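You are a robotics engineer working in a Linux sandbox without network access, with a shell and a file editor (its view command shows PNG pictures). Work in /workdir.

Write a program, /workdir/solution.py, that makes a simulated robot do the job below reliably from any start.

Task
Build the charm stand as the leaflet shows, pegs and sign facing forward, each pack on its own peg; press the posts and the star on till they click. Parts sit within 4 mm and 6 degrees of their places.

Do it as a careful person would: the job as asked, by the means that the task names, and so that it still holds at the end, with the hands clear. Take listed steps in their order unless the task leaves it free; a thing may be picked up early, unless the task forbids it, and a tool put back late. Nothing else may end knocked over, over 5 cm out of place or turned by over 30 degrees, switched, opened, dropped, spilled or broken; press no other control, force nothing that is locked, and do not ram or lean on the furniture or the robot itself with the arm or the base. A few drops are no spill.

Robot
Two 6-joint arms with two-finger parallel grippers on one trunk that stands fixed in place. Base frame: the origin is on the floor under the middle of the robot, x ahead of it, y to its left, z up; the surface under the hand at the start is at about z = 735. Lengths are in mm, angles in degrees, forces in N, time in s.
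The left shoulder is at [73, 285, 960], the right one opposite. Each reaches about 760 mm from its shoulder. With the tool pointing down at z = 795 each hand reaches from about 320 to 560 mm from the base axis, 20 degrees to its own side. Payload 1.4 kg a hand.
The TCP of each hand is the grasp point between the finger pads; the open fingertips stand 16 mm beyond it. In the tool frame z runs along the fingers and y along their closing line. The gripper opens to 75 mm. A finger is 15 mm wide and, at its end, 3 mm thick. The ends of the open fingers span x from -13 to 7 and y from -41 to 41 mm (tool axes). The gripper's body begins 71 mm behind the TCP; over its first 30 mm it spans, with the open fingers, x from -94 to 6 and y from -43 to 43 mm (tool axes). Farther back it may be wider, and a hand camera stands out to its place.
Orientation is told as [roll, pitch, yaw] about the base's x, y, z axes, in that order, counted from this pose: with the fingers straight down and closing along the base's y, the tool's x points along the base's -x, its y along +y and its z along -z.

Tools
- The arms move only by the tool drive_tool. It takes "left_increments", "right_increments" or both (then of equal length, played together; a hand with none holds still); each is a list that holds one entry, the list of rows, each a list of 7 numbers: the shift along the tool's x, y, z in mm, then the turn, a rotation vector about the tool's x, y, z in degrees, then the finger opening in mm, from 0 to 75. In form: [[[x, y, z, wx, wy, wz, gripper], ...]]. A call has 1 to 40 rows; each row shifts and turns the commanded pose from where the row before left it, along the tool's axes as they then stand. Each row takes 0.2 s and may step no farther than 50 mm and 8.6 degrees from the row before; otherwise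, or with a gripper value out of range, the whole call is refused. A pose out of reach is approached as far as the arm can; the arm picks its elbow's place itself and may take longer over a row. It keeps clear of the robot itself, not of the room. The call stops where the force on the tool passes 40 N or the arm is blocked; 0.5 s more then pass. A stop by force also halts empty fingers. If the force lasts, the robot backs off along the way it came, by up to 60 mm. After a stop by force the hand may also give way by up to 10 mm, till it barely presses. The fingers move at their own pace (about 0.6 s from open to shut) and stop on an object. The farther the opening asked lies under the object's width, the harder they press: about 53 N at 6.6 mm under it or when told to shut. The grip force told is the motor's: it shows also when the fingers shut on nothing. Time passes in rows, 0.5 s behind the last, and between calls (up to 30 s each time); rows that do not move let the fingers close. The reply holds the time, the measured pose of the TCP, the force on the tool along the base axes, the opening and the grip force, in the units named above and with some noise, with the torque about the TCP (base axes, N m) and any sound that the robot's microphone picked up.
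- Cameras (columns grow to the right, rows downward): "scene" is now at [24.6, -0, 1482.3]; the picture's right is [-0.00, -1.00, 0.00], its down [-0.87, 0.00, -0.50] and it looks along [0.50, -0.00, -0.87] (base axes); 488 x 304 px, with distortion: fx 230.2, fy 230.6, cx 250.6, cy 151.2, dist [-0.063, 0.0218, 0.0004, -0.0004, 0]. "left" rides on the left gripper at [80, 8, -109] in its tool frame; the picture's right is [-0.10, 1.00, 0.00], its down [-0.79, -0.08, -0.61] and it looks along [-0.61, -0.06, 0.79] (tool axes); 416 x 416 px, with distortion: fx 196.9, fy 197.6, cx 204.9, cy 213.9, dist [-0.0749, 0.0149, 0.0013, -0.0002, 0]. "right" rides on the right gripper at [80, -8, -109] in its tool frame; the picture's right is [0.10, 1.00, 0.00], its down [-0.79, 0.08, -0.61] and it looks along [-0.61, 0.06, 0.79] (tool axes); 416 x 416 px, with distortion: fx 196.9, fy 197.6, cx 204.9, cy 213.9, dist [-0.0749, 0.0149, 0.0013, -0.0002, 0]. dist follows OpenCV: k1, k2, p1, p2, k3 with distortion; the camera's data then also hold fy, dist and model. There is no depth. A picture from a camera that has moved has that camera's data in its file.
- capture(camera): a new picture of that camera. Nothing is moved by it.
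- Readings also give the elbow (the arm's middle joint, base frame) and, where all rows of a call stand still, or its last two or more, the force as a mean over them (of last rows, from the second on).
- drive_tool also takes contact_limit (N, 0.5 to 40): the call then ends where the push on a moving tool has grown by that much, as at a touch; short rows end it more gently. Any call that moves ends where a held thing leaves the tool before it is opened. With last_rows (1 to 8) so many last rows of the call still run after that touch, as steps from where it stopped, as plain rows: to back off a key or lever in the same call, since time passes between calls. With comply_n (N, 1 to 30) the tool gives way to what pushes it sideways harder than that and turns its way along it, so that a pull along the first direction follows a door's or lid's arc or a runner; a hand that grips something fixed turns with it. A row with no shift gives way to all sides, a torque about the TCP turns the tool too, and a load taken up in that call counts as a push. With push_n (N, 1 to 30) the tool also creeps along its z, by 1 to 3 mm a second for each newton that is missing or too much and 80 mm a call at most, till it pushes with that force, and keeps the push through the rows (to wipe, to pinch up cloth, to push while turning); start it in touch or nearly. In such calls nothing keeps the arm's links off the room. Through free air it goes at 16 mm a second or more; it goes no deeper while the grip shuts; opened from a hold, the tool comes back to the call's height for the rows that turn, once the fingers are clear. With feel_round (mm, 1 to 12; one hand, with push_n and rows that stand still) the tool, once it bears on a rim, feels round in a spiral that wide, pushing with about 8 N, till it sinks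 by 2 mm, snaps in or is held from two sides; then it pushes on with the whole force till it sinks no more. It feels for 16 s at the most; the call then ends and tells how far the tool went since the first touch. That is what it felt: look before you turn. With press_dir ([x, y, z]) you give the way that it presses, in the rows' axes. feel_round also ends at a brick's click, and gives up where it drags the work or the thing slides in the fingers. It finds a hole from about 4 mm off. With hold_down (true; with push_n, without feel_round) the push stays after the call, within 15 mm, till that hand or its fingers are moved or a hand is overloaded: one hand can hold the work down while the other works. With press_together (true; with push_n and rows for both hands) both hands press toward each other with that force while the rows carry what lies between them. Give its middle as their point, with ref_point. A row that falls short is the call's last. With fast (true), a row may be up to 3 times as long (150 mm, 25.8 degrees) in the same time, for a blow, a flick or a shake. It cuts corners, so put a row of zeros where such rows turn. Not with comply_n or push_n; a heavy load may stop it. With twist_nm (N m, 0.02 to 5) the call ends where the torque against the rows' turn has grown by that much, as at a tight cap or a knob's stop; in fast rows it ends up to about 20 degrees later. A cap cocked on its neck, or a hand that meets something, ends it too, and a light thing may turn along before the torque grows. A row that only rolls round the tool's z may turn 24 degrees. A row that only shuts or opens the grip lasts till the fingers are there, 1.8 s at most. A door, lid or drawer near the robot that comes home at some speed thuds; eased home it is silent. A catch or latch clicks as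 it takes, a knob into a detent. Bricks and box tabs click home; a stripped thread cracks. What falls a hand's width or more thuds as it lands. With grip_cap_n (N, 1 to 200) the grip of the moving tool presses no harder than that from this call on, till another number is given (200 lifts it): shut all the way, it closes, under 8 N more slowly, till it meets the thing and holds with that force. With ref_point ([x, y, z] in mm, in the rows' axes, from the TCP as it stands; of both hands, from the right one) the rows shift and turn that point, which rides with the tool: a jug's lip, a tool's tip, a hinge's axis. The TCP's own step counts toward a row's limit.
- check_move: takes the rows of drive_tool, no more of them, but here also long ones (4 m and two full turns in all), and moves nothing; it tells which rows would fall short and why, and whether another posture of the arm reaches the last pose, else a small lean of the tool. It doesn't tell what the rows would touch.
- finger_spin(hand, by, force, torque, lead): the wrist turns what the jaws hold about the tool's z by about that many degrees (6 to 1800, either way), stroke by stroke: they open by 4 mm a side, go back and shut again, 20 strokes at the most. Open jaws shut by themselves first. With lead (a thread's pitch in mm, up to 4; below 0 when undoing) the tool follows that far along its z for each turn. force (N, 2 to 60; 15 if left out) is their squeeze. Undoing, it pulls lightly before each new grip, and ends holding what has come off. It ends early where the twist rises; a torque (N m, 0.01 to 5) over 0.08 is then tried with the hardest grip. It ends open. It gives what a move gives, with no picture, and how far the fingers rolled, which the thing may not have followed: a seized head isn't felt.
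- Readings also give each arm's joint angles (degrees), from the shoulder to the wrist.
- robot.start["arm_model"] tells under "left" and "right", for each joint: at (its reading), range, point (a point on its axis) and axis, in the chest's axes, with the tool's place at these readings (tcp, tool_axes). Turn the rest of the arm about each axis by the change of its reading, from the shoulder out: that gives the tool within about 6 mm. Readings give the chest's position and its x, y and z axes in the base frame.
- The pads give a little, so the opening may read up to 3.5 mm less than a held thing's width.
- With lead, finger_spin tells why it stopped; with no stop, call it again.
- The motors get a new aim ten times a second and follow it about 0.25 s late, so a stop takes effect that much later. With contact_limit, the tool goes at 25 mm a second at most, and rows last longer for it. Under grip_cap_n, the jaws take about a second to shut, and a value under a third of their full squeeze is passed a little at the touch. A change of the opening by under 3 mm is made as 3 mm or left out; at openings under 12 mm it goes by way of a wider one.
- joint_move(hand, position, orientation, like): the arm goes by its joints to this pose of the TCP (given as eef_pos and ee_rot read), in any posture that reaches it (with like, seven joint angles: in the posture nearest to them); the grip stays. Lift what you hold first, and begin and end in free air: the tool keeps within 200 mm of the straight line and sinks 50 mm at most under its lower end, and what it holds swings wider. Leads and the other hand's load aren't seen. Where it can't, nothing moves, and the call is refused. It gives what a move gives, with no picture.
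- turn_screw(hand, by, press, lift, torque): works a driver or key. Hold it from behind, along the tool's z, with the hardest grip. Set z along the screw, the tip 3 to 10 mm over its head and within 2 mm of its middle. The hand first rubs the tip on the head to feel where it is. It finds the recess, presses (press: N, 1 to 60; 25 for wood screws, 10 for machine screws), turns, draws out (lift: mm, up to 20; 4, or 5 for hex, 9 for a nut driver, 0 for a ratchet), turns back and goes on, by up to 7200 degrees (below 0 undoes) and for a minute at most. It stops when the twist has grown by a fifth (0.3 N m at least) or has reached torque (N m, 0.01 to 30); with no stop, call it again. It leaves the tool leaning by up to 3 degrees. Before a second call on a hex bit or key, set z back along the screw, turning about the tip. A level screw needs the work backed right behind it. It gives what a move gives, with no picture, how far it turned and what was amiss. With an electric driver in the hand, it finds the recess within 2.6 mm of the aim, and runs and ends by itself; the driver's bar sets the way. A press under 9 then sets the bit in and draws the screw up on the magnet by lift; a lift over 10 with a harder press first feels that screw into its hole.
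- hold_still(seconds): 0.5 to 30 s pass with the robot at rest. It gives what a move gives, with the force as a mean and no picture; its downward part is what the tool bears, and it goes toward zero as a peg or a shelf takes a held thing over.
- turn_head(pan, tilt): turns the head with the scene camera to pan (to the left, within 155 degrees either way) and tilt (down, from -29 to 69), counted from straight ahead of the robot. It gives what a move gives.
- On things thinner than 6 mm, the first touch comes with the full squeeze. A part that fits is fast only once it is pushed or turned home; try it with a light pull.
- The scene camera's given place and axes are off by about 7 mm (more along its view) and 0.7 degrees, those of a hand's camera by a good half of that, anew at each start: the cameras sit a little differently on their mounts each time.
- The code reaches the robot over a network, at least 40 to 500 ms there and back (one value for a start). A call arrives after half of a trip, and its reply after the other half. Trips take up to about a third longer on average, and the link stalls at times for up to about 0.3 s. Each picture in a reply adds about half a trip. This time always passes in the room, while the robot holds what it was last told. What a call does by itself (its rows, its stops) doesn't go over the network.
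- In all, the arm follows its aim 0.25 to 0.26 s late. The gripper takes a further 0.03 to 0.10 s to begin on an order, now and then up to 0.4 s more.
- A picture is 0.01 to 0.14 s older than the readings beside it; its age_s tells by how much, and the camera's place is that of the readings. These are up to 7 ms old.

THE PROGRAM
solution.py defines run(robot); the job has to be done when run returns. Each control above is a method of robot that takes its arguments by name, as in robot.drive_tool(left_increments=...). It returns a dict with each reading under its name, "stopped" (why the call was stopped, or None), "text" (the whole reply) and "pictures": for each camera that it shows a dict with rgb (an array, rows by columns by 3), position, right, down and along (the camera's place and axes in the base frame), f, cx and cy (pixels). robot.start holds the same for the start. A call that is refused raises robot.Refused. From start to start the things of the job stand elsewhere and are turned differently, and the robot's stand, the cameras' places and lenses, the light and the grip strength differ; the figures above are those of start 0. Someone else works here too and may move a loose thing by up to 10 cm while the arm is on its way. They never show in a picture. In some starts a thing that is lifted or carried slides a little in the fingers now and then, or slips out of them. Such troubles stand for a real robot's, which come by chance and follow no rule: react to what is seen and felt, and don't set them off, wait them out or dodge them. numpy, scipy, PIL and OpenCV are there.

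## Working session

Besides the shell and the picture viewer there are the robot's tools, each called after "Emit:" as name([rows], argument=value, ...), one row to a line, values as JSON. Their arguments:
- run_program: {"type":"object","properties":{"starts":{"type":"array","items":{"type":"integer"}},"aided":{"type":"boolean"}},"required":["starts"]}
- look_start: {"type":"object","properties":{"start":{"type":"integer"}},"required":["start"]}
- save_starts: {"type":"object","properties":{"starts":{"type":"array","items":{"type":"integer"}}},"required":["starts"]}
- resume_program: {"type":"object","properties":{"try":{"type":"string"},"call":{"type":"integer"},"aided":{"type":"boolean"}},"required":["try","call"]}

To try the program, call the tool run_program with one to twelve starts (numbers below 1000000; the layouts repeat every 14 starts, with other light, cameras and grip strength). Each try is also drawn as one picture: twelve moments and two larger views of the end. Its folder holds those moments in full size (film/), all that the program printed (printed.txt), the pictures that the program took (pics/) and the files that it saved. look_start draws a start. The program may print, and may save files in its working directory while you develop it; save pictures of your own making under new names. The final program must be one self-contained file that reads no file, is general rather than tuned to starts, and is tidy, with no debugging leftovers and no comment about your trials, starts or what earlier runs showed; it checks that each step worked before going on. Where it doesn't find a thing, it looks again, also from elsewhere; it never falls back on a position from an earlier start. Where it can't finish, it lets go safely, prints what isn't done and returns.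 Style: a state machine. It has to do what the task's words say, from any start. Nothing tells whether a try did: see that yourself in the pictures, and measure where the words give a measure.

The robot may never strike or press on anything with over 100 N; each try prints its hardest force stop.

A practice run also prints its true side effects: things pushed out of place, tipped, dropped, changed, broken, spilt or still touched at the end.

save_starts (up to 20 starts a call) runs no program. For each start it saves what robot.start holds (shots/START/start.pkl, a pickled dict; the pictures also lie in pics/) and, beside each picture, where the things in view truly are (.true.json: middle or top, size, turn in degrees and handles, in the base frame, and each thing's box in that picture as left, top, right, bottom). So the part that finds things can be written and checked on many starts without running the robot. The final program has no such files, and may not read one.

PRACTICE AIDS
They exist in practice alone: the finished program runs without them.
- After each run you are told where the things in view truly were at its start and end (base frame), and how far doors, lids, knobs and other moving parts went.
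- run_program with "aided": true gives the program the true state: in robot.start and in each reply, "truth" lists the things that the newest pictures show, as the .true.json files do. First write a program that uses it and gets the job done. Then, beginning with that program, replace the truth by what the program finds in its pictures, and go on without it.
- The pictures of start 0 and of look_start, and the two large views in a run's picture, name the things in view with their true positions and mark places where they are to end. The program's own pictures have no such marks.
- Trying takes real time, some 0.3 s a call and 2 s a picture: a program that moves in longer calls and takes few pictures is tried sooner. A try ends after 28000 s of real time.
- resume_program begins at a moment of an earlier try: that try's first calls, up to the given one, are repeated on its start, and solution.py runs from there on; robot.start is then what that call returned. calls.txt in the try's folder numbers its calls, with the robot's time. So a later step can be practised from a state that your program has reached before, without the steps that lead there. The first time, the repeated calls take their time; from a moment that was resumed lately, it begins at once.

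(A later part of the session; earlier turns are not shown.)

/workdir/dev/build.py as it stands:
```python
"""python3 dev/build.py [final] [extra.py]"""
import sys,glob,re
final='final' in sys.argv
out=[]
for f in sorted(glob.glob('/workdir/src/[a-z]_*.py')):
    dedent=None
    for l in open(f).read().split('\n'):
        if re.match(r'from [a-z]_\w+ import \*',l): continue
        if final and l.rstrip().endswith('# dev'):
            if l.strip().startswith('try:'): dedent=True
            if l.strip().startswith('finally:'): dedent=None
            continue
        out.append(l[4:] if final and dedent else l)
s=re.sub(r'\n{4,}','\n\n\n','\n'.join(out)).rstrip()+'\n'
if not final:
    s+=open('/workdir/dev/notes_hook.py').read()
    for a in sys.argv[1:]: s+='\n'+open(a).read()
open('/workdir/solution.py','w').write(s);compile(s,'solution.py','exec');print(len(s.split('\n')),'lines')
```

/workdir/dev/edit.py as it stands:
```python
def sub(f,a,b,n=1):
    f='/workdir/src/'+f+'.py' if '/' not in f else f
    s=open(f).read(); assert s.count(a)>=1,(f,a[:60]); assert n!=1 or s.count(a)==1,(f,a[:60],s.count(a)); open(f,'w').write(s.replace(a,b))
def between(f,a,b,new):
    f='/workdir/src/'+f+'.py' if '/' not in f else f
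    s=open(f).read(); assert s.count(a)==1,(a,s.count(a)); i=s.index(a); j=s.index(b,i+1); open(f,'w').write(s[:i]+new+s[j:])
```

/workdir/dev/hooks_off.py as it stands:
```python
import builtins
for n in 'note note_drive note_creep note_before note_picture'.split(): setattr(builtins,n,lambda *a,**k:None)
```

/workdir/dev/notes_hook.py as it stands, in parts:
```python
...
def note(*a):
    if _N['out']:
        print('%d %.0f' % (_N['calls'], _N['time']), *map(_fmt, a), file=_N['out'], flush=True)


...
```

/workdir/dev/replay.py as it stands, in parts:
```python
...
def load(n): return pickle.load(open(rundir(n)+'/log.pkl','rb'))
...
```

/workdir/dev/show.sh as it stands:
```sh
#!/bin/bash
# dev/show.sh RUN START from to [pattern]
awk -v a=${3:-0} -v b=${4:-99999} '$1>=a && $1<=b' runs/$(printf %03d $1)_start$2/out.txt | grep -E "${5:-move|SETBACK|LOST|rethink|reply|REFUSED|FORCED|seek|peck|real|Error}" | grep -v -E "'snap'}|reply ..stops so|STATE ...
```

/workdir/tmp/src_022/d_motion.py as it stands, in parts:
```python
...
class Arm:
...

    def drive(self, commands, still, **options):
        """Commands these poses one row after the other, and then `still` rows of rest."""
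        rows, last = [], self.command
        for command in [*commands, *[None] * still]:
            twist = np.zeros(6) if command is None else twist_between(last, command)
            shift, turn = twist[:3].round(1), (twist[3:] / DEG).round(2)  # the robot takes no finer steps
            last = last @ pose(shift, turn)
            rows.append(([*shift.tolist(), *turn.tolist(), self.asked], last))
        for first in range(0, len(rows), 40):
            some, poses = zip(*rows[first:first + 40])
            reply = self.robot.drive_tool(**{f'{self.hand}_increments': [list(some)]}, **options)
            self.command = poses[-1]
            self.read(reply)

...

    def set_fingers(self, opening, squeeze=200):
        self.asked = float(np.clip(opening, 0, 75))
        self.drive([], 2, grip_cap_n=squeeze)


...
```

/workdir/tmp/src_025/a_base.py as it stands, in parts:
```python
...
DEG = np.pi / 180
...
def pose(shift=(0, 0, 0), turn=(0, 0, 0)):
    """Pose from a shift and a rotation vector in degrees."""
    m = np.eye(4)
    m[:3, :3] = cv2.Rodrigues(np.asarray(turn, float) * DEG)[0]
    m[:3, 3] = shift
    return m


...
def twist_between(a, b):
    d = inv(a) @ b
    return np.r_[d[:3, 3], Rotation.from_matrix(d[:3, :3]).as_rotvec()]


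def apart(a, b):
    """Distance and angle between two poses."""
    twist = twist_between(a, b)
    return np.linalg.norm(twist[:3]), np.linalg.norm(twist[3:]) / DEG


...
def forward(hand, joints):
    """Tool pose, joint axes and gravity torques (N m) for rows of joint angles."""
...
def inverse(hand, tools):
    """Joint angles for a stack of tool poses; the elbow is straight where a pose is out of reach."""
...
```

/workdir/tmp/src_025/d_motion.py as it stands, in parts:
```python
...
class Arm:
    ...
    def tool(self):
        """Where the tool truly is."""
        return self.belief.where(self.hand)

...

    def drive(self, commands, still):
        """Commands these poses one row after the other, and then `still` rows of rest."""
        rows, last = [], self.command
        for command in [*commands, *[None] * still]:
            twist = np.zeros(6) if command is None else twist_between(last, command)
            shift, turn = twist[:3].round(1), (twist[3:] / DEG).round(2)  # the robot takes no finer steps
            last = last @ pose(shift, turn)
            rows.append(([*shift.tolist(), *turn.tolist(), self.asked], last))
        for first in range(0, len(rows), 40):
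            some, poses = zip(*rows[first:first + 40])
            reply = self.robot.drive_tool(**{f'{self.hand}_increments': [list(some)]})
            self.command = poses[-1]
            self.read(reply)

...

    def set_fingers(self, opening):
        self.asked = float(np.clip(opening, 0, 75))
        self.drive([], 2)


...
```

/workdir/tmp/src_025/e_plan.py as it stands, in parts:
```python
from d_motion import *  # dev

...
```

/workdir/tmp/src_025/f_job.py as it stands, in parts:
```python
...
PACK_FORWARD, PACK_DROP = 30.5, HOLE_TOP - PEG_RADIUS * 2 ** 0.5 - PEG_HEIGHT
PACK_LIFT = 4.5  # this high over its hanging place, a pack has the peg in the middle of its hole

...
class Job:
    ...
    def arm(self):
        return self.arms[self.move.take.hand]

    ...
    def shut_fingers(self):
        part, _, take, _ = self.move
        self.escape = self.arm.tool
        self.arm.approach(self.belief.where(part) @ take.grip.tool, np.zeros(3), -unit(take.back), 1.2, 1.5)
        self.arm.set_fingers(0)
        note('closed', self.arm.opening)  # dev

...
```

```bash
cd /workdir && python3 - <<'E'
import sys; sys.path.insert(0,'dev')
from edit import *
sub('d_motion',"def drive(self, commands, still):","def drive(self, commands, still, **options):")
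sub('d_motion',"[list(some)]})","[list(some)]}, **options)")
sub('d_motion',"def set_fingers(self, opening):","def set_fingers(self, opening, squeeze=200):")
sub('d_motion',"self.drive([], 2)\n","self.drive([], 2, grip_cap_n=squeeze)\n")
sub('f_job',"        self.arm.set_fingers(0)\n        note('closed'","        self.arm.set_fingers(0, PACK_SQUEEZE if part.kind == 'pack' else 200)\n        note('closed'")
sub('f_job',"PACK_LIFT = 4.5 ","PACK_SQUEEZE = 20  # N; the full grip would crush a pack\nPACK_LIFT = 4.5 ")
E
python3 dev/build.py; W=200 dev/show.sh 25 28 160 325 "move|SETBACK|LOST|inspect|closed|reply|rethink|sits|jump|seek|hung|threaded"
```

```text
2596 lines
172 closed 37.50
182 jump blue pack [1 -0.1 -0.9] [-0.2 2.9 -0.2] 0.90 0.92
182 threaded [-5.8 1.6 4 ]
184 hung [-0.7 -1.1 2.6]
187 sits blue pack 2.16 [-1.8 -0.1 -1.8] [0.2 1.1 -0.3]
187 sits blue pack 2.16 [-1.8 -0.1 -1.8] [0.2 1.1 -0.3]
188 jump foot [0.9 -4.6 -0.1] [-0 -0 0.6] 0.76 0.79
188 move yellow pack None <R w40 at[310 -237 761] p15 y-7 c1.5> <R w40 at[283 -221 761] p14 y-60 c0.7>
190 jump pink pack [1.4 -2.7 0 ] [-0 0 -0.9] 0.64 0.91
190 jump purple pack [-0.6 -3.3 0 ] [-0 0 0.2] 0.59 0.86
190 jump post [3.7 -3.7 0 ] [-0 -0 -0.4] 0.57 0.84
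190 jump post [1.8 -6.2 0.1] [-0 -0 0.4] 0.52 0.79
190 jump yellow pack [0.2 -2.4 0 ] [-0 0 -0.3] 0.79 0.92
192 jump green pack [-2.5 -5.4 0.1] [-0 0.1 -1.7] 0.36 0.87
198 closed 36.80
211 jump post [-3.3 8.9 -0.1] [0 0 -0.1] 0.60 0.76
211 move yellow pack pack0@0 <R w40 at[283 -220 759] p37 y-59 c0.1> <R w40 at[426 -92 793] p37 y0 c2.1>
218 closed 36.00
218 LOST yellow pack
218 SETBACK the fingers missed the yellow pack
224 jump pink pack [0.7 4.2 -0 ] [0 0 -3.5] 0.70 0.75
224 jump green pack [2.3 5.1 -0 ] [0 -0 -0.5] 0.58 0.74
224 jump purple pack [1 4.2 -0 ] [-0 -0 0.9] 0.56 0.67
226 jump post [-3.3 3.4 0 ] [-0 -0 -5.8] 0.66 0.80
226 inspect yellow pack ([300.1 -218.8 752.9] [-0 1 -0]) 1.00 (0.89 0.83 1.00)
228 inspect yellow pack ([287.2 -225.2 766.6] [-0 0 1]) 2.00 (0.86 0.90 1.00) (0.88 1.00 1.00)
228 move yellow pack pack0@0 <L w40 at[284 -221 768] p37 y-57 c0.6> <L w40 at[426 -91 803] p37 y0 c1.7>
234 jump yellow pack [0.8 1.6 -0.2] [0.3 0.4 -1.8] 0.88 0.90
241 closed 36.00
241 LOST yellow pack
241 SETBACK the fingers missed the yellow pack
249 inspect yellow pack ([288.7 -224.1 764.8] [0 0 1]) 1.00 (0.89 0.86 1.00)
251 inspect yellow pack ([287.1 -224.7 766.9] [0 0 1]) 2.00 (0.88 0.86 1.00) (0.91 0.99 1.00)
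251 move yellow pack pack0@0 <R w40 at[284 -220 757] p52 y-58 c0.9> <R w40 at[426 -90 792] p52 y0 c2.0>
297 SETBACK the R hand meets something
303 seek star None None
303 LOST star
309 inspect star ([544.8 -61 749.2] [0 1 0.2]) 0.24 (0.51 0.54 0.90)
311 inspect star ([545 -60.9 750.3] [0 1 0.2]) 0.24 (0.51 0.54 0.91) (0.33 0.57 1.00)
314 reply {'stopped': 'stopped in row 20 (L hand): the arm was blocked (arm near the other arm); '}
314 SETBACK the L arm was stopped: stopped in row 20 (L hand): the arm was blocked (arm near the other arm); 
319 SETBACK no clear way for the R arm
320 SETBACK no clear way for the R arm
321 SETBACK no clear way for the R arm
322 SETBACK no clear way for the R arm
323 SETBACK no clear way for the R arm
324 SETBACK no clear way for the R arm
325 SETBACK no clear way for the R arm
```

```bash
cd /workdir && W=220 dev/show.sh 25 41 55 160 "move|SETBACK|LOST|inspect|closed|reply|rethink|sits|jump|seek|hung|threaded|run"
```

```text
56 run -0.66 [-0.1 0.3 0 ] [-0.2 0.4 -0.1] 1.70
74 jump rail [0.6 -5.3 -0 ] [-0 0 0.4] 0.71 0.76
74 seek red pack None None
74 LOST red pack
78 inspect red pack ([570.1 -166.4 768.9] [-0 -0 1]) 1.00 (0.87 0.92 1.00)
80 inspect red pack ([570.8 -166.4 767.9] [-0 -0 1]) 1.99 (0.87 0.92 1.00) (0.80 0.98 1.00)
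80 move star None <R w32.4 at[685 -79 772] p44 y20 c4.5> <R w32.4 at[591 -273 772] p45 y19 c2.1>
84 run 53.77 [0 -0.8 -0.2] [-0 -0.2 -0.7] 0.70
85 run 7.68 [-2.1 -1.8 -1.7] [-0.2 0.7 -0.4] 0.90
87 run -0.22 [0.8 0.2 0.5] [-0.1 0.4 -0.3] 1.10
88 closed 18.70
88 LOST star
88 SETBACK the fingers missed the star
95 inspect star ([697.5 -65.5 749.4] [0 1 0.2]) 0.81 (0.75 1.00 1.00)
97 inspect star ([698.2 -65.2 749.4] [0 1 0.3]) 1.58 (0.76 1.00 1.00) (0.72 1.00 1.00)
97 move star None <R w38 at[690 -69 759] p40 y-6 c6.4> <R w38 at[365 -106 759] p43 y107 c5.0>
101 run 52.50 [2.3 -1.2 1.1] [-0.1 -0.5 -0.7] 0.20
102 run 8.33 [-3.9 -0.5 -2.5] [-0.3 1.2 0.1] 0.70
103 run 8.82 [-1.8 -0.7 -1.2] [-0.1 0.3 0.2] -0.20
105 run 0.41 [1.9 0.8 1.4] [0.1 -0.1 0.2] 1.30
107 run 1.76 [-4.4 -1.9 -3.1] [-0.2 0.7 0.1] 1.50
108 run 2.59 [5.9 2.6 4.1] [0.4 -1 0.1] -1.20
109 run 4.85 [4.1 1.3 2.8] [0.3 -0.7 0.1] -0.30
110 run 9.12 [1.2 0.9 0.9] [0.1 -0.3 0.1] -0.80
112 run 6.50 [-9.1 -3 -6.2] [-0.4 1.4 0 ] 1.30
113 run 2.45 [5.5 1.6 3.7] [0.4 -0.7 0 ] -0.90
114 run 7.45 [2 1.4 1.5] [0.2 -0.6 0.1] -1.80
116 run 7.26 [-8.5 -2.7 -5.8] [-0.2 0.8 0 ] 0.10
117 run 2.87 [4.8 0.9 3.1] [0.3 -0.8 -0 ] -0.60
118 run 5.64 [4 2 2.9] [0.3 -0.9 0.1] -1.10
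119 SETBACK the R arm does not get to its place
121 move star None <R w38 at[690 -69 759] p40 y-8 c8.0> <R w38 at[365 -106 759] p43 y107 c5.0>
124 run 53.60 [-2.6 -2.8 -2.2] [-0.2 0.6 -0.1] 0.40
125 run 8.35 [0 1.6 0.4] [-0.1 0.1 0.1] 0.80
127 run 1.22 [-1.6 -0.8 -1.1] [-0.1 0.4 -0 ] 0.30
129 run -0.99 [1.7 1.3 1.3] [-0 0.1 0 ] 0.60
131 run 0.88 [-1.4 -1.3 -1.2] [-0.1 0.4 -0.1] 0.50
133 run -0.35 [-1.1 0.1 -0.7] [-0.1 0.6 -0.1] 0.60
134 closed 37.20
139 run 27.09 [-0.9 2.7 0 ] [0.9 0.2 -0.1] -0.50
140 run 8.87 [1.2 0.9 0 ] [0.3 -0 -0.1] 1.00
142 run 0.12 [0 -1 0] [0.2 -0.1 -0.2] 0.20
149 jump star [-20 -2.1 9.3] [-0 18.9 4.3] 0.32 0.54
150 jump star [-5.4 -0.4 1.5] [0 -9.3 -2.1] 0.54 0.62
150 move post post0@-112 <R w22 at[500 -224 781] p22 y-8 c0.1> <R w22 at[519 -116 799] p22 y90 c0.2>
152 jump star [3.6 -0.3 1.2] [0 7.5 1.7] 0.62 0.65
154 run 57.30 [-0 -1 0] [-0.7 -0.2 -0.7] 1.60
155 run 5.70 [1.4 -0.7 0.4] [0.2 -0.2 0.2] 1.10
157 run 1.05 [0.3 0 0.1] [0.2 -0.3 0.4] 0.60
158 closed 21.10
```

```bash
cd /workdir && W=220 dev/show.sh 25 28 251 320 "." | grep -v " drive " | head -90; sed -n 250,320p runs/025_start28/calls.txt | cut -c1-110 | head -20; ls runs/025_start28 runs/025_start28/pics | head -30
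```

```text
251 pic R foot:98/99/56
251 inspect yellow pack ([287.1 -224.7 766.9] [0 0 1]) 2.00 (0.88 0.86 1.00) (0.91 0.99 1.00)
251 STATE plan
251 move yellow pack pack0@0 <R w40 at[284 -220 757] p52 y-58 c0.9> <R w40 at[426 -90 792] p52 y0 c2.0>
251 STATE reach
254 pic R *foot:96/100/4 *yell:83/95/100
256 pic R *foot:97/100/4 *yell:86/97/100
256 STATE grasp
256 run 73.19 [29.8 -11.4 0 ] [-58.1 63.8 130 ] 2.00
258 run 68.71 [28.3 -22.9 0 ] [-53.2 59.8 112.4] 0.30
263 run 66.75 [35.1 8 0 ] [-41.6 65.1 112.6] 0.80
265 run 66.39 [32.8 3.1 0 ] [-41.7 66 108.6] 2.10
267 run 66.35 [32.8 3.2 0 ] [-41.7 66 108.6] 2.00
272 run 68.45 [37.4 37.4 0 ] [-29.1 72.1 104.8] 0.70
274 run 67.33 [36.2 35.1 0 ] [-28.9 72.2 103.1] 0.80
279 run 98.42 [27.9 66.2 0 ] [-26.4 101.3 115.2] 0.40
281 run 58.91 [29.8 37.4 0 ] [-15.1 74.3 87.2] 2.10
283 run 58.92 [29.7 37.2 0 ] [-15.1 74.3 87.2] 2.50
288 run 72.18 [36 55.9 0 ] [-10.9 85.7 89.3] 2.10
290 run 72.12 [36.1 55.9 0 ] [-10.9 85.7 89.3] 2.30
292 run 72.06 [36.1 55.9 0 ] [-10.8 85.6 89.2] 1.40
297 SETBACK the R hand meets something
297 STATE recover
302 STATE choose
303 pic scene *foot:7/0/14! red:40/24/75! star:20/0/100!
303 seek star None None
303 LOST star
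303 STATE search
306 pic scene *foot:6/0/13! red:38/23/73!
309 pic R foot:20/26/18! post:14/0/48!
309 inspect star ([544.8 -61 749.2] [0 1 0.2]) 0.24 (0.51 0.54 0.90)
311 pic R foot:24/12/18! post:10/0/51!
311 inspect star ([545 -60.9 750.3] [0 1 0.2]) 0.24 (0.51 0.54 0.91) (0.33 0.57 1.00)
314 reply {'stopped': 'stopped in row 20 (L hand): the arm was blocked (arm near the other arm); '}
314 SETBACK the L arm was stopped: stopped in row 20 (L hand): the arm was blocked (arm near the other arm); 
314 STATE recover
314 STATE choose
315 pic scene *foot:8/50/11! red:44/19/56!
315 STATE search
319 pic scene *foot:6/0/10! red:35/0/35!
319 SETBACK no clear way for the R arm
319 STATE recover
319 STATE choose
320 pic scene *foot:6/0/10! red:32/0/35!
320 STATE search
320 SETBACK no clear way for the R arm
320 STATE recover
320 STATE choose
250 437.9 s drive_tool
251 438.0 s capture
252 456.4 s drive_tool
253 457.6 s drive_tool
254 457.8 s capture
255 460.3 s drive_tool
256 460.4 s capture
257 463.3 s drive_tool
258 467.9 s drive_tool
259 476.6 s drive_tool
260 479.2 s drive_tool
261 487.9 s drive_tool
262 491.3 s drive_tool
263 495.8 s drive_tool
264 496.8 s drive_tool
265 500.1 s drive_tool
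266 508.8 s drive_tool
267 510.0 s drive_tool
268 518.7 s drive_tool
269 525.3 s drive_tool
runs/025_start28:
calls.txt
film
film.png
log.pkl
out.txt
pics
printed.txt
solution.py

runs/025_start28/pics:
000_left.json
000_left.png
000_right.json
000_right.png
000_scene.json
000_scene.png
007_scene.json
007_scene.png
010_left.json
010_left.png
012_left.json
012_left.png
015_left.json
015_left.png
018_left.json
018_left.png
022_right.json
022_right.png
024_right.json
```

```bash
cd /workdir && cat dev/notes_hook.py; cat dev/truth.py; python3 dev/truth.py 25:41 star | head -30
```

```text
# ---- dev hooks
import sys as _sys, time as _time, pickle as _pickle, traceback as _tb
_N = {'calls': 0, 'log': [], 'out': None, 't0': 0, 'time': 0, 'truth': None}
np.set_printoptions(precision=1, suppress=True, linewidth=200)


class _Robot:
    def __init__(s, r):
        s._r = r; s.start = r.start; s.Refused = r.Refused

    def __getattr__(s, k):
        f = getattr(s._r, k)
        def g(**kw):
            t = _N['time']; o = f(**kw); _N['calls'] += 1; _N['asked'] = (k, kw)
            if k == 'joint_move' and o['time'] - t > 2.5 + _time.process_time() - _N.get('cpu', 0): note('SLOWJUMP', o['time'] - t, o['text'][:200])
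            _N['cpu'] = _time.process_time(); _N['time'] = o.get('time', _N['time']); _N['truth'] = o.get('truth'); _N['last'] = o
            return o
        return g


def _fmt(a):
    if type(a).__name__ == 'Access':
        t = a.at @ a.grip.tool
        r = Rotation.from_matrix(t[:3, :3] @ FINGERS_DOWN[:3, :3].T).as_euler('xyz', degrees=True)
        return '<%s w%g at%s pitch%d yaw%d open%d back%s c%.1f>' % (a.hand, a.grip.width, t[:3, 3].round(), -r[1], r[2], a.opening, a.back.round(), a.cost)
    if isinstance(a, np.ndarray) and a.shape == (4, 4):
        return '%s/%.0f' % (a[:3, 3], yaw_of(a))
    if isinstance(a, (float, np.floating)):
        return '%.2f' % a
    if type(a) is tuple:
        return '(' + ' '.join(map(_fmt, a)) + ')'
    if type(a).__name__ == 'Seat':
        return '%s%d@%d' % (a.kind, a.tier, a.y)
    return str(a)


def note(*a):
    if _N['out']:
        print('%d %.0f' % (_N['calls'], _N['time']), *map(_fmt, a), file=_N['out'], flush=True)


def start_notes(robot):
    _N.update(calls=0, log=[], out=open('out.txt', 'w'), t0=_time.time(), c0=_time.process_time())
    return _Robot(robot)


def end_notes():
    note('real', _time.time() - _N['t0'], 'cpu', _time.process_time() - _N['c0'])
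    if _sys.exc_info()[0]: note(_tb.format_exc())
    _pickle.dump(_N['log'], open('log.pkl', 'wb'))


def note_drive(arm, reply):
    if not _N['out']: return
    extra = {k: v for k, v in reply.items() if not k.startswith(('left', 'right', 'chest', 'head')) and k not in ('text', 'time', 'truth', 'pictures', 'arm_model') and not k.startswith(('stopped ', 'stops so')) and v}
    if extra: note('   reply', extra)
    _N['log'].append(dict(kind='drive', call=_N['calls'], hand=arm.hand, command=getattr(arm, 'command', None), joints=arm.joints, asked=_N.get('asked'), reply={k: v for k, v in reply.items() if k not in ('truth', 'pictures')}))


def _snap(job):
    b = job.belief
    return dict(state=b.state.copy(), cov=b.covariance.copy(), joints=dict(b.joints), opening=dict(b.opening), mats=dict(b.mats),
                parts=[(p.kind, p.colour, b.parts.index(p.carrier) if isinstance(p.carrier, Part) else p.carrier, p.local, p.misses, p.seat and tuple(p.seat)) for p in b.parts])


def note_before(job, picture, jumps):
    _N['before'] = _snap(job); _N['jumps'] = {job.parts.index(p): j for p, j in jumps.items()}


def note_picture(job, picture):
    b = job.belief; after = _snap(job); after['cov'] = None
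    data = dict(_N['last']['pictures'][picture.camera]); data['rgb'] = cv2.imencode('.png', data['rgb'])[1]
    _N['log'].append(dict(kind='pic', call=_N['calls'], camera=picture.camera, data=data, before=_N['before'], jumps=_N['jumps'], after=after, truth=_N['truth'],
                          fits=[p.fit and (p.fit.edges, p.fit.colour, p.fit.share) for p in b.parts]))
    note('  pic', picture.camera, ' '.join('%s%s:%d/%d/%d' % ('*' * (job.parts.index(p) in _N['jumps']), str(p)[:4].strip(), p.fit.edges * 100, p.fit.colour * 100, p.fit.share * 100) + '!' * (not convincing(p.fit))
                                          for p in b.known() if p.fit and (job.parts.index(p) in _N['jumps'] or p.kind == 'foot' or not convincing(p.fit) and p.fit.share > .3)))
"""python3 dev/truth.py run name -> changes of the true pose of things with that name"""
import sys;sys.path.insert(0,'/workdir/dev')
from replay import *
L=load(sys.argv[1]);last=None
for e in L:
    if e['kind']=='pic' and e['truth']:
        t=[(x['centre'],x['yaw'],x['tilt']) for x in e['truth'] if sys.argv[2] in x['name']]
        if t and t!=last: print(e['call'],t);last=t
6 [([679.0, -78.0, 754.0], -76.0, 0)]
91 [([683.0, -68.0, 749.0], -37.0, 76)]
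137 [([394.0, -111.0, 865.0], 74.0, 76)]
139 [([344.0, -101.0, 779.0], 75.0, 78)]
149 [([325.0, -82.0, 743.0], 114.0, 102)]
```

```bash
cd /workdir && cat dev/replay.py | head -60; python3 - <<'E'
import sys;sys.path.insert(0,'/workdir/dev')
from replay import *
L=load('25:28')
for e in L:
    if e['kind']=='drive' and 250<=e['call']<=260:
        c=e['command']; h=e['hand']
        print(e['call'],h,'cmd joints',inverse(h,c)[0].round(0),'is',e['joints'].round(0),c[:3,3].round(0),e['reply'][h+'_eef_pos'], e['reply']['text'][:300] if e['call'] in (252,253,255) else '')
E
```

```text
"""python3 dev/replay.py run "[calls]" scale ncols [crop] [raw] -> tmp/a.png"""
import sys,glob,pickle,importlib;sys.path[:0]=['/workdir/src','/workdir/dev']
import hooks_off
from f_job import *
np.set_printoptions(precision=2,suppress=True,linewidth=200)
def rundir(n): return sorted(glob.glob('/workdir/runs/%03d_start%s'%(int(str(n).split(':')[0]),(str(n)+':*').split(':')[1])))[0]
def load(n): return pickle.load(open(rundir(n)+'/log.pkl','rb'))
def restore(s):
    parts=[Part(k,c) for k,c,*_ in s['parts']];B=Belief(parts);B.state=s['state'].copy()
    if s['cov'] is not None: B.covariance=s['cov'].copy()
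    B.joints=dict(s['joints']);B.opening=dict(s['opening']);B.mats=dict(s['mats'])
    for p,(k,c,car,loc,m,*se) in zip(parts,s['parts']): p.seat=se and se[0] and Seat(*se[0]) or None;p.carrier=parts[car] if isinstance(car,int) else car;p.local=loc;p.misses=m
    return B
def data(e):
    d=dict(e['data']);d['rgb']=cv2.imdecode(d['rgb'],1);return d
def draw(B,pic,rgb,k=3,raw=False):
    im=cv2.resize(np.ascontiguousarray(rgb[:,:,::-1]),None,fx=k,fy=k,interpolation=cv2.INTER_CUBIC);cam=B.camera_slope(pic)[0]
    for p in [] if raw else B.known():
        seen=inv(cam)@B.where(p);m=visible_marks(pic,p.body,seen,B.others(pic,[p],p.body,seen),6/k)
        for u in pic.project(place(seen,m.points)):
            x,y=np.round((u+.5)*k-.5).astype(int);d=1+(k>1.6);im[y:y+d,x:x+d]=(0,0,255) if p.kind!='pack' else (0,255,0)
    return im
def sheet(ims,nc):
    h=max(i.shape[0] for i in ims);w=max(i.shape[1] for i in ims)
    ims=[cv2.copyMakeBorder(i,0,h-i.shape[0],0,w-i.shape[1],0) for i in ims]
    while len(ims)%nc: ims.append(ims[0]*0)
    cv2.imwrite('/workdir/tmp/a.png',np.vstack([np.hstack(ims[i:i+nc]) for i in range(0,len(ims),nc)]))
if __name__=='__main__':
    L={e['call']:e for e in load(sys.argv[1]) if e['kind']=='pic'};k=float(sys.argv[3]);ims=[]
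    crop=eval(sys.argv[5]) if len(sys.argv)>5 else (0,130,416,416)
    for c in eval(sys.argv[2]):
        if c not in L: continue
        e=L[c];B=restore(e['after']);d=data(e);im=draw(B,B.prepare(d,e['camera']),d['rgb'],k,'raw' in sys.argv)
        if e['camera']!='scene': im=im[::-1,::-1]
        l,t,r,b=(np.array(crop if e['camera']!='scene' or len(sys.argv)>5 else (36,0,452,286))*k).astype(int);im=np.ascontiguousarray(im[t:b,l:r])
        cv2.putText(im,str(c),(4,18),0,.7,(0,255,255),2);ims.append(im)
    sheet(ims,int(sys.argv[4]))
250 right cmd joints [ -9.  -3. 133.  58.  61. -94.] is [ 22.  -5. 136.  55.  87. -97.] [ 267. -287.  874.] [260.0, -254.9, 865.4] 
252 right cmd joints [ 39. -47. 113.  47. 137.  66.] is [  50.   -2.  147.   51.  109. -101.] [ 287. -234. 1194.] [231.1, -243.1, 848.5] time: 456.4
left_eef_pos: [229.7, 464.9, 970.0]
left_ee_rot: [-1.7, 1.6, -1.2]
left_wrist_force: [-0.3, 0.2, 0.2]
left_ft_torque: [0.03, -0.01, -0.01]
left_gripper_width: 60.0
left_grip_force: 0.1
left_joint angles: [-37.7, 1.6, 0.0, 105.6, 75.2, 89.7, -38.9]
left_elbow: [82.0, 317.0, 1223.9]
right_
253 right cmd joints [ 41.   5. 131.  48. 143. 104.] is [ 52.  -3. 147.  51. 108. -89.] [ 320. -217.  881.] [221.4, -248.2, 850.3] time: 457.6
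left_eef_pos: [229.7, 464.9, 970.0]
left_ee_rot: [-1.7, 1.6, -1.2]
left_wrist_force: [0.4, 0.8, -1.0]
left_ft_torque: [0.03, -0.02, 0.05]
left_gripper_width: 60.0
left_grip_force: 0.1
left_joint angles: [-37.7, 1.6, 0.0, 105.6, 75.2, 89.7, -38.9]
left_elbow: [82.0, 317.0, 1223.9]
right_e
255 right cmd joints [ 42.  20. 138.  40. 142. 105.] is [  43.    0.  148.   39.  105. -106.] [ 283. -242.  802.] [253.6, -231.5, 825.1] time: 460.3
left_eef_pos: [229.7, 464.8, 970.0]
left_ee_rot: [-1.7, 1.6, -1.2]
left_wrist_force: [0.0, -0.4, -0.4]
left_ft_torque: [0.01, 0.02, -0.01]
left_gripper_width: 60.0
left_grip_force: 0.0
left_joint angles: [-37.7, 1.6, 0.0, 105.6, 75.2, 89.7, -38.9]
left_elbow: [82.0, 317.0, 1223.9]
right_
257 right cmd joints [ 44.  24. 158. -18. 124. -21.] is [  42.    2.  146.   41.  105. -117.] [ 276. -239.  747.] [260.8, -229.4, 822.5] 
258 right cmd joints [ 37.  27. 159. -16. 109. -72.] is [  47.    6.  143.   44.  108. -117.] [ 276. -256.  729.] [257.0, -219.8, 822.4] 
259 right cmd joints [  22.   38.  142.   17.  124. -177.] is [  47.    6.  143.   44.  108. -117.] [ 298. -305.  706.] [257.0, -219.8, 822.4] 
260 right cmd joints [ 22.  39. 142.  17. 124. -65.] is [ 47.   7. 143.  46. 109. -98.] [ 261. -354.  746.] [248.2, -238.0, 830.1] 
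```

```bash
cd /workdir && python3 - <<'E'
import sys;sys.path.insert(0,'/workdir/dev')
from replay import *
L=load('25:28')
for e in L:
    if e['kind']=='drive' and 243<=e['call']<=253:
        c=e['command']; h=e['hand']; r=e['reply']
        print(e['call'],h,'cmd joints',inverse(h,c)[0].round(0),'is',e['joints'].round(0),c[:3,3].round(0),r[h+'_eef_pos'],r[h+'_elbow'], len(e['asked'][1].get(h+'_increments',[[]])[0]), {k:v for k,v in r.items() if not k.startswith(('left','right','chest','head','text'))})
E
cat > dev/lag.py <<'E'
"""largest gaps between command and reading over runs"""
import sys,glob,pickle;sys.path.insert(0,'/workdir/dev')
from replay import *
for d in sorted(glob.glob('/workdir/runs/0[12]*_start*')):
    try: L=pickle.load(open(d+'/log.pkl','rb'))
    except Exception as x: continue
    out=[];alld=[]
    for e in L:
        if e['kind']=='drive' and e.get('command') is not None and 'joints' in e:
            h=e['hand'];a=apart(forward(h,e['joints']).tool[0],e['command']);alld.append(a)
            if a[0]>35 or a[1]>12: out.append('%d%s:%.0f/%.0f'%(e['call'],h[0],*a))
    if alld: print(d[14:],len(alld),np.percentile(alld,[50,99],axis=0).round(0).ravel(),' '.join(out[:10]))
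E
python3 dev/lag.py
```

```text
243 left cmd joints [68. 47. 81. 17. 93.  8.] is [68. 48. 81. 17. 93.  7.] [ 267. -204.  815.] [268.1, -206.5, 812.6] [140.9, 101.0, 1138.1] 7 {'stopped': None, 'time': 413.2}
245 left cmd joints [-38.   2. 105.  75.  89. -39.] is [-38.   2. 105.  75.  90. -39.] [230. 465. 970.] [230.2, 465.4, 970.0] [82.0, 317.0, 1223.9] 31 {'stopped': None, 'time': 420.8}
246 right cmd joints [-39.   5. 103.  78.  91. -39.] is [  2.  -4. 101.  76. 112. -36.] [ 224. -473.  969.] [306.5, -377.5, 1029.2] [63.1, -300.0, 1223.1] 4 {'stopped': None, 'time': 422.3}
248 right cmd joints [ 17. -19. 142.  43.  90.  -3.] is [ 47. -16. 150.  37. 113. -20.] [ 242. -246.  882.] [224.4, -238.6, 860.7] [24.0, -338.9, 1214.2] 13 {'stopped': None, 'time': 427.0}
250 right cmd joints [ -9.  -3. 133.  58.  61. -94.] is [ 22.  -5. 136.  55.  87. -97.] [ 267. -287.  874.] [260.0, -254.9, 865.4] [56.8, -300.9, 1223.1] 16 {'stopped': None, 'time': 437.9}
252 right cmd joints [ 39. -47. 113.  47. 137.  66.] is [  50.   -2.  147.   51.  109. -101.] [ 287. -234. 1194.] [231.1, -243.1, 848.5] [66.0, -293.1, 1223.7] 40 {'stopped': None, 'time': 456.4}
253 right cmd joints [ 41.   5. 131.  48. 143. 104.] is [ 52.  -3. 147.  51. 108. -89.] [ 320. -217.  881.] [221.4, -248.2, 850.3] [64.1, -294.1, 1223.9] 20 {'stopped': None, 'time': 457.6}
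019_start1 362 [ 3.  1. 17.  3.] 383r:126/5
019_start2 586 [ 3.  1. 23.  6.] 61r:39/9 299r:36/8 300r:43/10
019_start5 447 [ 3.  1. 29.  7.] 269r:41/9
020_start3 298 [ 3.  1. 47. 11.] 233r:37/9 234r:41/10 235r:45/11 236r:47/11 237r:50/12 238r:53/12 239r:57/13
020_start4 260 [ 3.  1. 17.  4.] 
020_start6 432 [ 3.  1. 19.  4.] 81r:39/8
020_start8 810 [ 3.  1. 20.  5.] 313r:39/9 634r:37/8
021_start17 60 [3. 1. 7. 1.] 
021_start20 38 [3. 1. 5. 1.] 
021_start22 37 [2. 1. 5. 1.] 
021_start23 22 [3. 1. 4. 1.] 
021_start27 21 [3. 1. 5. 1.] 
022_start17 368 [ 3.  1. 25.  5.] 321r:37/8 425r:307/25
023_start17 282 [ 2.  1. 16.  3.] 
024_start17 87 [ 3.  1. 30. 14.] 505r:174/93
025_start28 251 [  3.   1. 500. 169.] 222r:64/46 223r:131/46 225r:32/50 227r:44/45 229r:139/45 232r:141/45 246r:140/45 248r:29/50 250r:34/45 252r:351/140
025_start29 531 [2. 1. 7. 1.] 
025_start32 510 [ 3.  1. 13.  3.] 
025_start35 1178 [ 3.  1. 12.  3.] 
025_start39 351 [ 2.  1. 12.  2.] 
025_start41 875 [3. 1. 9. 2.] 67r:36/8 68r:48/10 995r:39/9 996r:52/12
```

```bash
cd /workdir && python3 - <<'E'
import sys;sys.path.insert(0,'/workdir/dev')
from replay import *
for run,a,b in (('25:28',217,225),('24:17',502,508)):
  L=load(run)
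  for e in L:
    if e['kind']=='drive' and a<=e['call']<=b:
        c=e['command']; h=e['hand']; r=e['reply']
        rows=np.array(e['asked'][1].get(h+'_increments',[[]])[0])
        print(e['call'],h,e['asked'][0],'cmd',inverse(h,c)[0].round(0),'is',e['joints'].round(0),c[:3,3].round(0),r[h+'_eef_pos'], len(rows), {k:v for k,v in r.items() if not k.startswith(('left','right','chest','head','text'))})
        if e['call'] in (222,505):
            print(r['text'][-400:]); 
            m=last[h]
            for row in rows: m=m@pose(row[:3],row[3:6]); print('    ',inverse(h,m)[0].round(0),m[:3,3].round(0))
    if e['kind']=='drive': 
        last=globals().setdefault('last',{}); last[e['hand']]=e['command']
E
```

```text
217 right joint_move cmd [ 33.  23. 140.  25. 129.  93.] is [ 33.  23. 140.  26. 128.  93.] [ 284. -239.  757.] [280.6, -239.0, 757.6] 0 {'stopped': None, 'time': 340.8}
218 right drive_tool cmd [ 33.  23. 140.  25. 129.  93.] is [ 33.  23. 140.  26. 128.  93.] [ 284. -239.  757.] [282.1, -239.1, 757.5] 2 {'stopped': None, 'time': 342.5}
219 right drive_tool cmd [ 33.  23. 140.  25. 129.  93.] is [ 33.  23. 140.  26. 128.  93.] [ 284. -239.  757.] [282.6, -238.8, 757.4] 2 {'stopped': None, 'time': 343.8}
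220 right drive_tool cmd [ 33.  13. 139.  36. 128.  93.] is [ 33.  13. 139.  35. 128.  93.] [ 282. -237.  801.] [283.8, -237.8, 798.9] 7 {'stopped': None, 'time': 345.8}
222 right drive_tool cmd [  6. -19. 139.  80. 117. -27.] is [ 41. -20. 150.  70. 142. -20.] [ 138. -385.  953.] [198.5, -364.9, 955.5] 40 {'stopped': None, 'time': 353.8}
.0, 149.8, 69.9, 141.7, -20.2]
right_elbow: [7.8, -344.9, 1209.0]
right hand out of reach, approached as far as the arm can: row 33 (row 33: the arm would meet the robot's body; short by 12.0 mm and 6.0 degrees)
right joints allow a turn about the tool's z of: [20.0, 0.0]
chest position: [-0.1, -0.0, 960.0]
chest axes: [[1.0, 0.0, 0.0], [0.0, 1.0, 0.0], [0.0, 0.0, 1.0]]
head pan, tilt: [0.1, 54.9]
     [ 32.  12. 137.  36. 128.  90.] [ 292. -234.  807.]
     [ 31.  10. 135.  35. 128.  85.] [ 310. -228.  821.]
     [ 30.   8. 131.  34. 128.  78.] [ 335. -223.  845.]
     [ 28.   5. 128.  34. 129.  70.] [ 359. -220.  871.]
     [ 27.   3. 125.  33. 129.  63.] [ 380. -220.  899.]
     [ 26.   1. 122.  32. 129.  56.] [ 398. -223.  930.]
     [ 24.  -2. 118.  31. 129.  50.] [ 414. -228.  961.]
     [ 23.  -4. 115.  31. 129.  43.] [ 426. -234.  994.]
     [ 22.  -6. 112.  30. 130.  37.] [ 436. -243. 1027.]
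     [ 20.  -8. 110.  29. 130.  31.] [ 442. -253. 1060.]
     [ 19. -10. 107.  29. 130.  25.] [ 445. -263. 1094.]
     [ 18. -12. 104.  28. 130.  19.] [ 446. -275. 1127.]
     [ 17. -14. 101.  27. 130.  13.] [ 443. -288. 1160.]
     [ 16. -16.  99.  27. 130.   8.] [ 437. -301. 1192.]
     [ 16. -17.  98.  28. 131.   4.] [ 430. -306. 1198.]
     [ 17. -17. 102.  31. 131.   2.] [ 421. -300. 1169.]
     [ 19. -17. 105.  34. 132.   1.] [ 410. -296. 1142.]
     [ 21. -17. 108.  37. 132.  -0.] [ 397. -293. 1116.]
     [ 22. -17. 111.  39. 133.  -2.] [ 383. -292. 1092.]
     [ 24. -17. 114.  42. 133.  -3.] [ 368. -292. 1071.]
     [ 25. -18. 117.  45. 134.  -5.] [ 352. -293. 1051.]
     [ 27. -18. 120.  48. 134.  -6.] [ 335. -295. 1033.]
     [ 28. -18. 123.  51. 135.  -7.] [ 318. -299. 1017.]
     [ 30. -18. 126.  54. 135.  -9.] [ 301. -304. 1004.]
     [ 31. -18. 129.  57. 136. -10.] [ 284. -310.  992.]
     [ 33. -18. 132.  59. 137. -12.] [ 268. -317.  982.]
     [ 34. -19. 135.  62. 137. -13.] [ 252. -325.  975.]
     [ 36. -19. 138.  65. 138. -14.] [ 236. -333.  969.]
     [ 37. -19. 141.  68. 138. -16.] [ 222. -342.  965.]
     [ 39. -19. 144.  71. 139. -17.] [ 208. -352.  963.]
     [ 40. -19. 147.  73. 139. -19.] [ 196. -361.  962.]
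     [ 42. -19. 150.  76. 140. -20.] [ 185. -371.  963.]
     [ 43. -20. 152.  79. 140. -21.] [ 175. -381.  965.]
     [ 38. -19. 151.  79. 137. -22.] [ 168. -384.  962.]
     [ 33. -19. 149.  79. 134. -23.] [ 160. -386.  960.]
     [ 28. -19. 147.  79. 130. -24.] [ 154. -387.  957.]
     [ 22. -19. 145.  80. 127. -25.] [ 148. -388.  956.]
     [ 17. -19. 143.  80. 124. -26.] [ 144. -387.  954.]
     [ 12. -19. 141.  80. 120. -26.] [ 140. -386.  953.]
     [  6. -19. 139.  80. 117. -27.] [ 138. -385.  953.]
223 right drive_tool cmd [-39.   5. 103.  78.  91. -39.] is [  2.  -6. 107.  72. 111. -37.] [ 224. -473.  970.] [299.8, -374.8, 1011.2] 14 {'stopped': None, 'time': 357.2}
225 right drive_tool cmd [ 17. -18. 142.  42.  90.  -3.] is [ 47. -16. 151.  37. 113. -20.] [ 244. -246.  882.] [222.9, -239.0, 858.4] 13 {'stopped': None, 'time': 361.2}
502 right joint_move cmd [ 47.  38. 134.  20. 127. -67.] is [ 47.  38. 134.  21. 127. -66.] [ 308. -229.  759.] [305.2, -229.4, 759.1] 0 {'stopped': None, 'time': 1001.5}
503 right drive_tool cmd [ 47.  38. 134.  20. 127. -67.] is [ 47.  38. 134.  20. 127. -67.] [ 308. -229.  759.] [306.6, -229.1, 758.6] 2 {'stopped': None, 'time': 1004.0}
504 right drive_tool cmd [ 47.  31. 134.  27. 127. -67.] is [ 47.  31. 134.  26. 127. -67.] [ 308. -229.  789.] [307.2, -229.0, 786.6] 6 {'stopped': None, 'time': 1006.1}
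505 right drive_tool cmd [ 60.  16. 110.  30. 134.  32.] is [ 49.  13. 125.  46. 128. -48.] [335. -27. 908.] [314.2, -198.8, 889.9] 25 {'stopped': 'stopped in row 8 (right hand): the held thing left the tool; the commanded pose is now the measured one', 'time': 1009.0, 'heard': 'thud', 'stopped in row 8 (right hand)': 'the held thing left the tool; the commanded pose is now the measured one'}
int angles: [49.4, 13.3, 0.0, 125.4, 46.2, 127.7, -47.6]
right_elbow: [113.1, -239.1, 1217.2]
right joints allow a turn about the tool's z of: [180.0, -70.0]
chest position: [0.0, -0.0, 960.0]
chest axes: [[1.0, 0.0, 0.0], [0.0, 1.0, 0.0], [0.0, 0.0, 1.0]]
head pan, tilt: [0.1, 55.1]
heard: thud
stopped in row 8 (right hand): the held thing left the tool; the commanded pose is now the measured one
     [ 47.  29. 134.  29. 127. -67.] [ 307. -229.  799.]
     [ 47.  24. 134.  34. 127. -67.] [ 308. -229.  822.]
     [ 47.  17. 132.  42. 127. -67.] [ 308. -229.  856.]
     [ 47.  12. 129.  50. 127. -67.] [ 308. -229.  887.]
     [ 48.  13. 128.  49. 127. -61.] [ 311. -221.  889.]
     [ 48.  13. 127.  48. 128. -55.] [ 313. -212.  890.]
     [ 49.  13. 126.  46. 128. -49.] [ 315. -203.  891.]
     [ 50.  13. 125.  45. 129. -43.] [ 317. -194.  892.]
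     [ 51.  14. 124.  44. 129. -37.] [ 318. -184.  892.]
     [ 51.  14. 122.  43. 130. -32.] [ 320. -173.  892.]
     [ 52.  14. 121.  42. 130. -26.] [ 321. -162.  893.]
     [ 53.  14. 120.  40. 130. -20.] [ 322. -151.  893.]
     [ 54.  15. 119.  39. 131. -14.] [ 324. -139.  893.]
     [ 54.  15. 118.  38. 131.  -8.] [ 325. -127.  894.]
     [ 55.  15. 117.  37. 132.  -3.] [ 327. -114.  895.]
     [ 56.  15. 116.  36. 132.   3.] [ 328. -100.  896.]
     [ 57.  15. 115.  35. 133.   9.] [329. -86. 897.]
     [ 57.  16. 114.  34. 133.  14.] [331. -72. 899.]
     [ 58.  16. 113.  32. 133.  20.] [332. -57. 902.]
     [ 59.  16. 111.  31. 134.  26.] [334. -42. 905.]
     [ 59.  16. 111.  30. 134.  30.] [335. -32. 907.]
     [ 60.  16. 110.  30. 134.  32.] [335. -27. 908.]
     [ 60.  16. 110.  30. 134.  32.] [335. -27. 908.]
     [ 60.  16. 110.  30. 134.  32.] [335. -27. 908.]
     [ 60.  16. 110.  30. 134.  32.] [335. -27. 908.]
506 right drive_tool cmd [ 49.  13. 125.  46. 128. -48.] is [ 49.  13. 125.  46. 128. -47.] [ 314. -199.  890.] [313.8, -198.8, 889.8] 2 {'stopped': None, 'time': 1010.5}
508 right drive_tool cmd [-39.   1. 105.  74.  92. -36.] is [-39.   1. 106.  73.  92. -37.] [ 226. -476.  972.] [226.1, -478.6, 970.1] 20 {'stopped': None, 'time': 1016.1}
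```

```bash
cd /workdir && cat > dev/short.py <<'E'
import sys,glob,pickle,re;sys.path.insert(0,'/workdir/dev')
from replay import *
from collections import Counter
keys=Counter()
for d in sorted(glob.glob('/workdir/runs/0[12]*_start*')):
    try: L=pickle.load(open(d+'/log.pkl','rb'))
    except Exception as x: continue
    n=0
    for e in L:
        if e['kind']=='drive' and 'reply' in e:
            for k in e['reply']: keys[re.sub(r'\d+','N',k).replace('left','H').replace('right','H')]+=1
            for k,v in e['reply'].items():
                if 'out of reach' in k and n<3:
                    n+=1; print(d[14:],e['call'],e['joints'].round(0),inverse(e['hand'],e['command'])[0].round(0),v[:130])
for k,v in keys.items(): print(v,k)
E
python3 dev/short.py
```

```text
025_start28 222 [ 41. -20. 150.  70. 142. -20.] [  6. -19. 139.  80. 117. -27.] row 33 (row 33: the arm would meet the robot's body; short by 12.0 mm and 6.0 degrees)
025_start28 225 [ 47. -16. 151.  37. 113. -20.] [ 17. -18. 142.  42.  90.  -3.] row 9 (row 9: the arm would meet the robot's body; short by 12.0 mm and 1.0 degrees)
025_start28 252 [  50.   -2.  147.   51.  109. -101.] [ 39. -47. 113.  47. 137.  66.] row 8 (row 8: the arm would meet the robot's body; short by 18.0 mm and 2.0 degrees)
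10868 stopped
10868 text
10868 time
21736 H_eef_pos
21736 H_ee_rot
21736 H_wrist_force
9068 H_mean force
21736 H_ft_torque
21736 H_gripper_width
21736 H_grip_force
21736 H_joint angles
21736 H_elbow
8658 H joints allow a turn about the tool's z of
10868 chest position
10868 chest axes
10868 head pan, tilt
3018 pictures
100 heard
9 stopped in row N (H hand)
44 arm_model
246 stops so far
1 stopped (H hand)
5 the H forearm leant on something, up to N N
39 H hand out of reach, approached as far as the arm can
```

```bash
cd /workdir && cat > tmp/lean.py <<'E'
import sys,glob,pickle,re;sys.path.insert(0,'/workdir/dev')
from replay import *
for d in sorted(glob.glob('/workdir/runs/0[12]*_start*')):
    try: L=pickle.load(open(d+'/log.pkl','rb'))
    except Exception as x: continue
    for e in L:
        if e['kind']=='drive' and 'reply' in e:
            for k,v in e['reply'].items():
                if 'leant' in k or k.startswith('stopped ('): print(d[14:],e['call'],e['hand'],e['joints'].round(0),k,v)
E
python3 tmp/lean.py; python3 - <<'E'
import pickle
s=pickle.load(open('/workdir/shots/0/start.pkl','rb'))
print(s['arm_model']); print([k for k in s])
E
```

```text
020_start3 239 right [ 31.  26. 121.  38.  91. -23.] stopped (right hand) the force on the tool passed its limit at 47 N (the readings are from after the stop); the commanded pose is now the measured one
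023_start17 445 right [ 33.  48. 118.  19. 153.   8.] the right forearm leant on something, up to 7 N 
023_start17 447 right [ 33.  48. 118.  21. 153.   8.] the right forearm leant on something, up to 4 N 
025_start28 298 right [  36.   83.   36.   89.  144. -117.] the right forearm leant on something, up to 11 N 
025_start28 299 right [  36.   84.   32.   88.  144. -117.] the right forearm leant on something, up to 4 N 
025_start28 314 left [ 43.  37.  38.  83. 104.  28.] the right forearm leant on something, up to 9 N 
{'left': {'at': [48.97, 26.66, 0.0, 77.27, 75.58, 90.41, 48.41], 'range': [[-148.0, 173.0], [-88.0, 118.0], [0.0, 0.0], [2.0, 175.0], [-88.0, 88.0], [2.0, 178.0], [-118.0, 118.0]], 'point': [[60.0, 300.0, -40.9], [73.1, 284.9, 0.0], [73.1, 284.9, 0.0], [150.9, 195.5, 235.9], [316.4, 5.2, 235.2], [342.8, -25.0, 161.5], [317.2, 4.7, 125.9]], 'axis': [[0.0, 0.0, -1.0], [0.7544, 0.6564, 0.0], [0.0, 0.0, 0.0], [0.7544, 0.6564, 0.0], [0.7544, 0.6564, 0.0], [0.6564, -0.7544, 0.0085], [-0.011, 0.0017, 0.9999]], 'slides': [False, False, False, False, False, False, False], 'tcp': [274.7, 4.9, -5.6], 'tool_axes': [[-0.9999, 0.0097, -0.011], [0.0097, 1.0, -0.0016], [0.011, -0.0017, -0.9999]]}, 'right': {'at': [-3.2, -9.69, 0.0, 119.52, 70.71, 90.35, -3.67], 'range': [[-148.0, 173.0], [-88.0, 118.0], [0.0, 0.0], [2.0, 175.0], [-88.0, 88.0], [2.0, 178.0], [-118.0, 118.0]], 'point': [[60.0, -300.0, -40.9], [80.0, -301.1, 0.0], [80.0, -301.1, 0.0], [35.6, -298.6, 260.2], [286.1, -312.6, 233.6], [324.8, -314.8, 159.2], [285.0, -312.8, 124.3]], 'axis': [[0.0, 0.0, 1.0], [0.0558, 0.9984, 0.0], [0.0, 0.0, 0.0], [0.0558, 0.9984, 0.0], [0.0558, 0.9984, 0.0], [-0.9984, 0.0558, 0.0093], [-0.0097, -0.0056, -0.9999]], 'slides': [False, False, False, False, False, False, False], 'tcp':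 [239.8, -313.9, -6.3], 'tool_axes': [[-0.9999, -0.0083, 0.0097], [-0.0083, 1.0, -0.0055], [-0.0097, -0.0056, -0.9999]]}}
['stopped', 'text', 'time', 'left_eef_pos', 'left_ee_rot', 'left_wrist_force', 'left_ft_torque', 'left_gripper_width', 'left_grip_force', 'left_joint angles', 'left_elbow', 'right_eef_pos', 'right_ee_rot', 'right_wrist_force', 'right_ft_torque', 'right_gripper_width', 'right_grip_force', 'right_joint angles', 'right_elbow', 'chest position', 'chest axes', 'head pan, tilt', 'pictures', 'arm_model']
```

```bash
cd /workdir && cat > tmp/x_probe.py <<'E'

def run(robot):
    import pickle
    rng = np.random.default_rng(1)
    out = []
    for hand in ('right',):
        j0 = np.array(robot.start[f'{hand}_joint angles'], float)[[0, 1, 3, 4, 5, 6]]
        for n in range(260):
            j1 = rng.uniform([-70, -35, 100, 0, 25, -110], [85, 50, 170, 86, 155, 110])
            tools = forward(hand, np.linspace(j0, j1, 41)).tool
            rows = []
            for a, b in zip(tools, tools[1:]):
                t = twist_between(a, b)
                rows.append([*t[:3].round(2).tolist(), *(t[3:] / DEG).round(3).tolist(), 40])
            try:
                r = robot.check_move(**{f'{hand}_increments': [rows]})
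            except robot.Refused as e:
                print('refused', e); continue
            out.append((hand, j0, j1, r['text']))
            if n < 6: print(r['text'][:500])
    pickle.dump(out, open('probe.pkl', 'wb'))
E
python3 dev/build.py tmp/x_probe.py
```

```text
2618 lines
```

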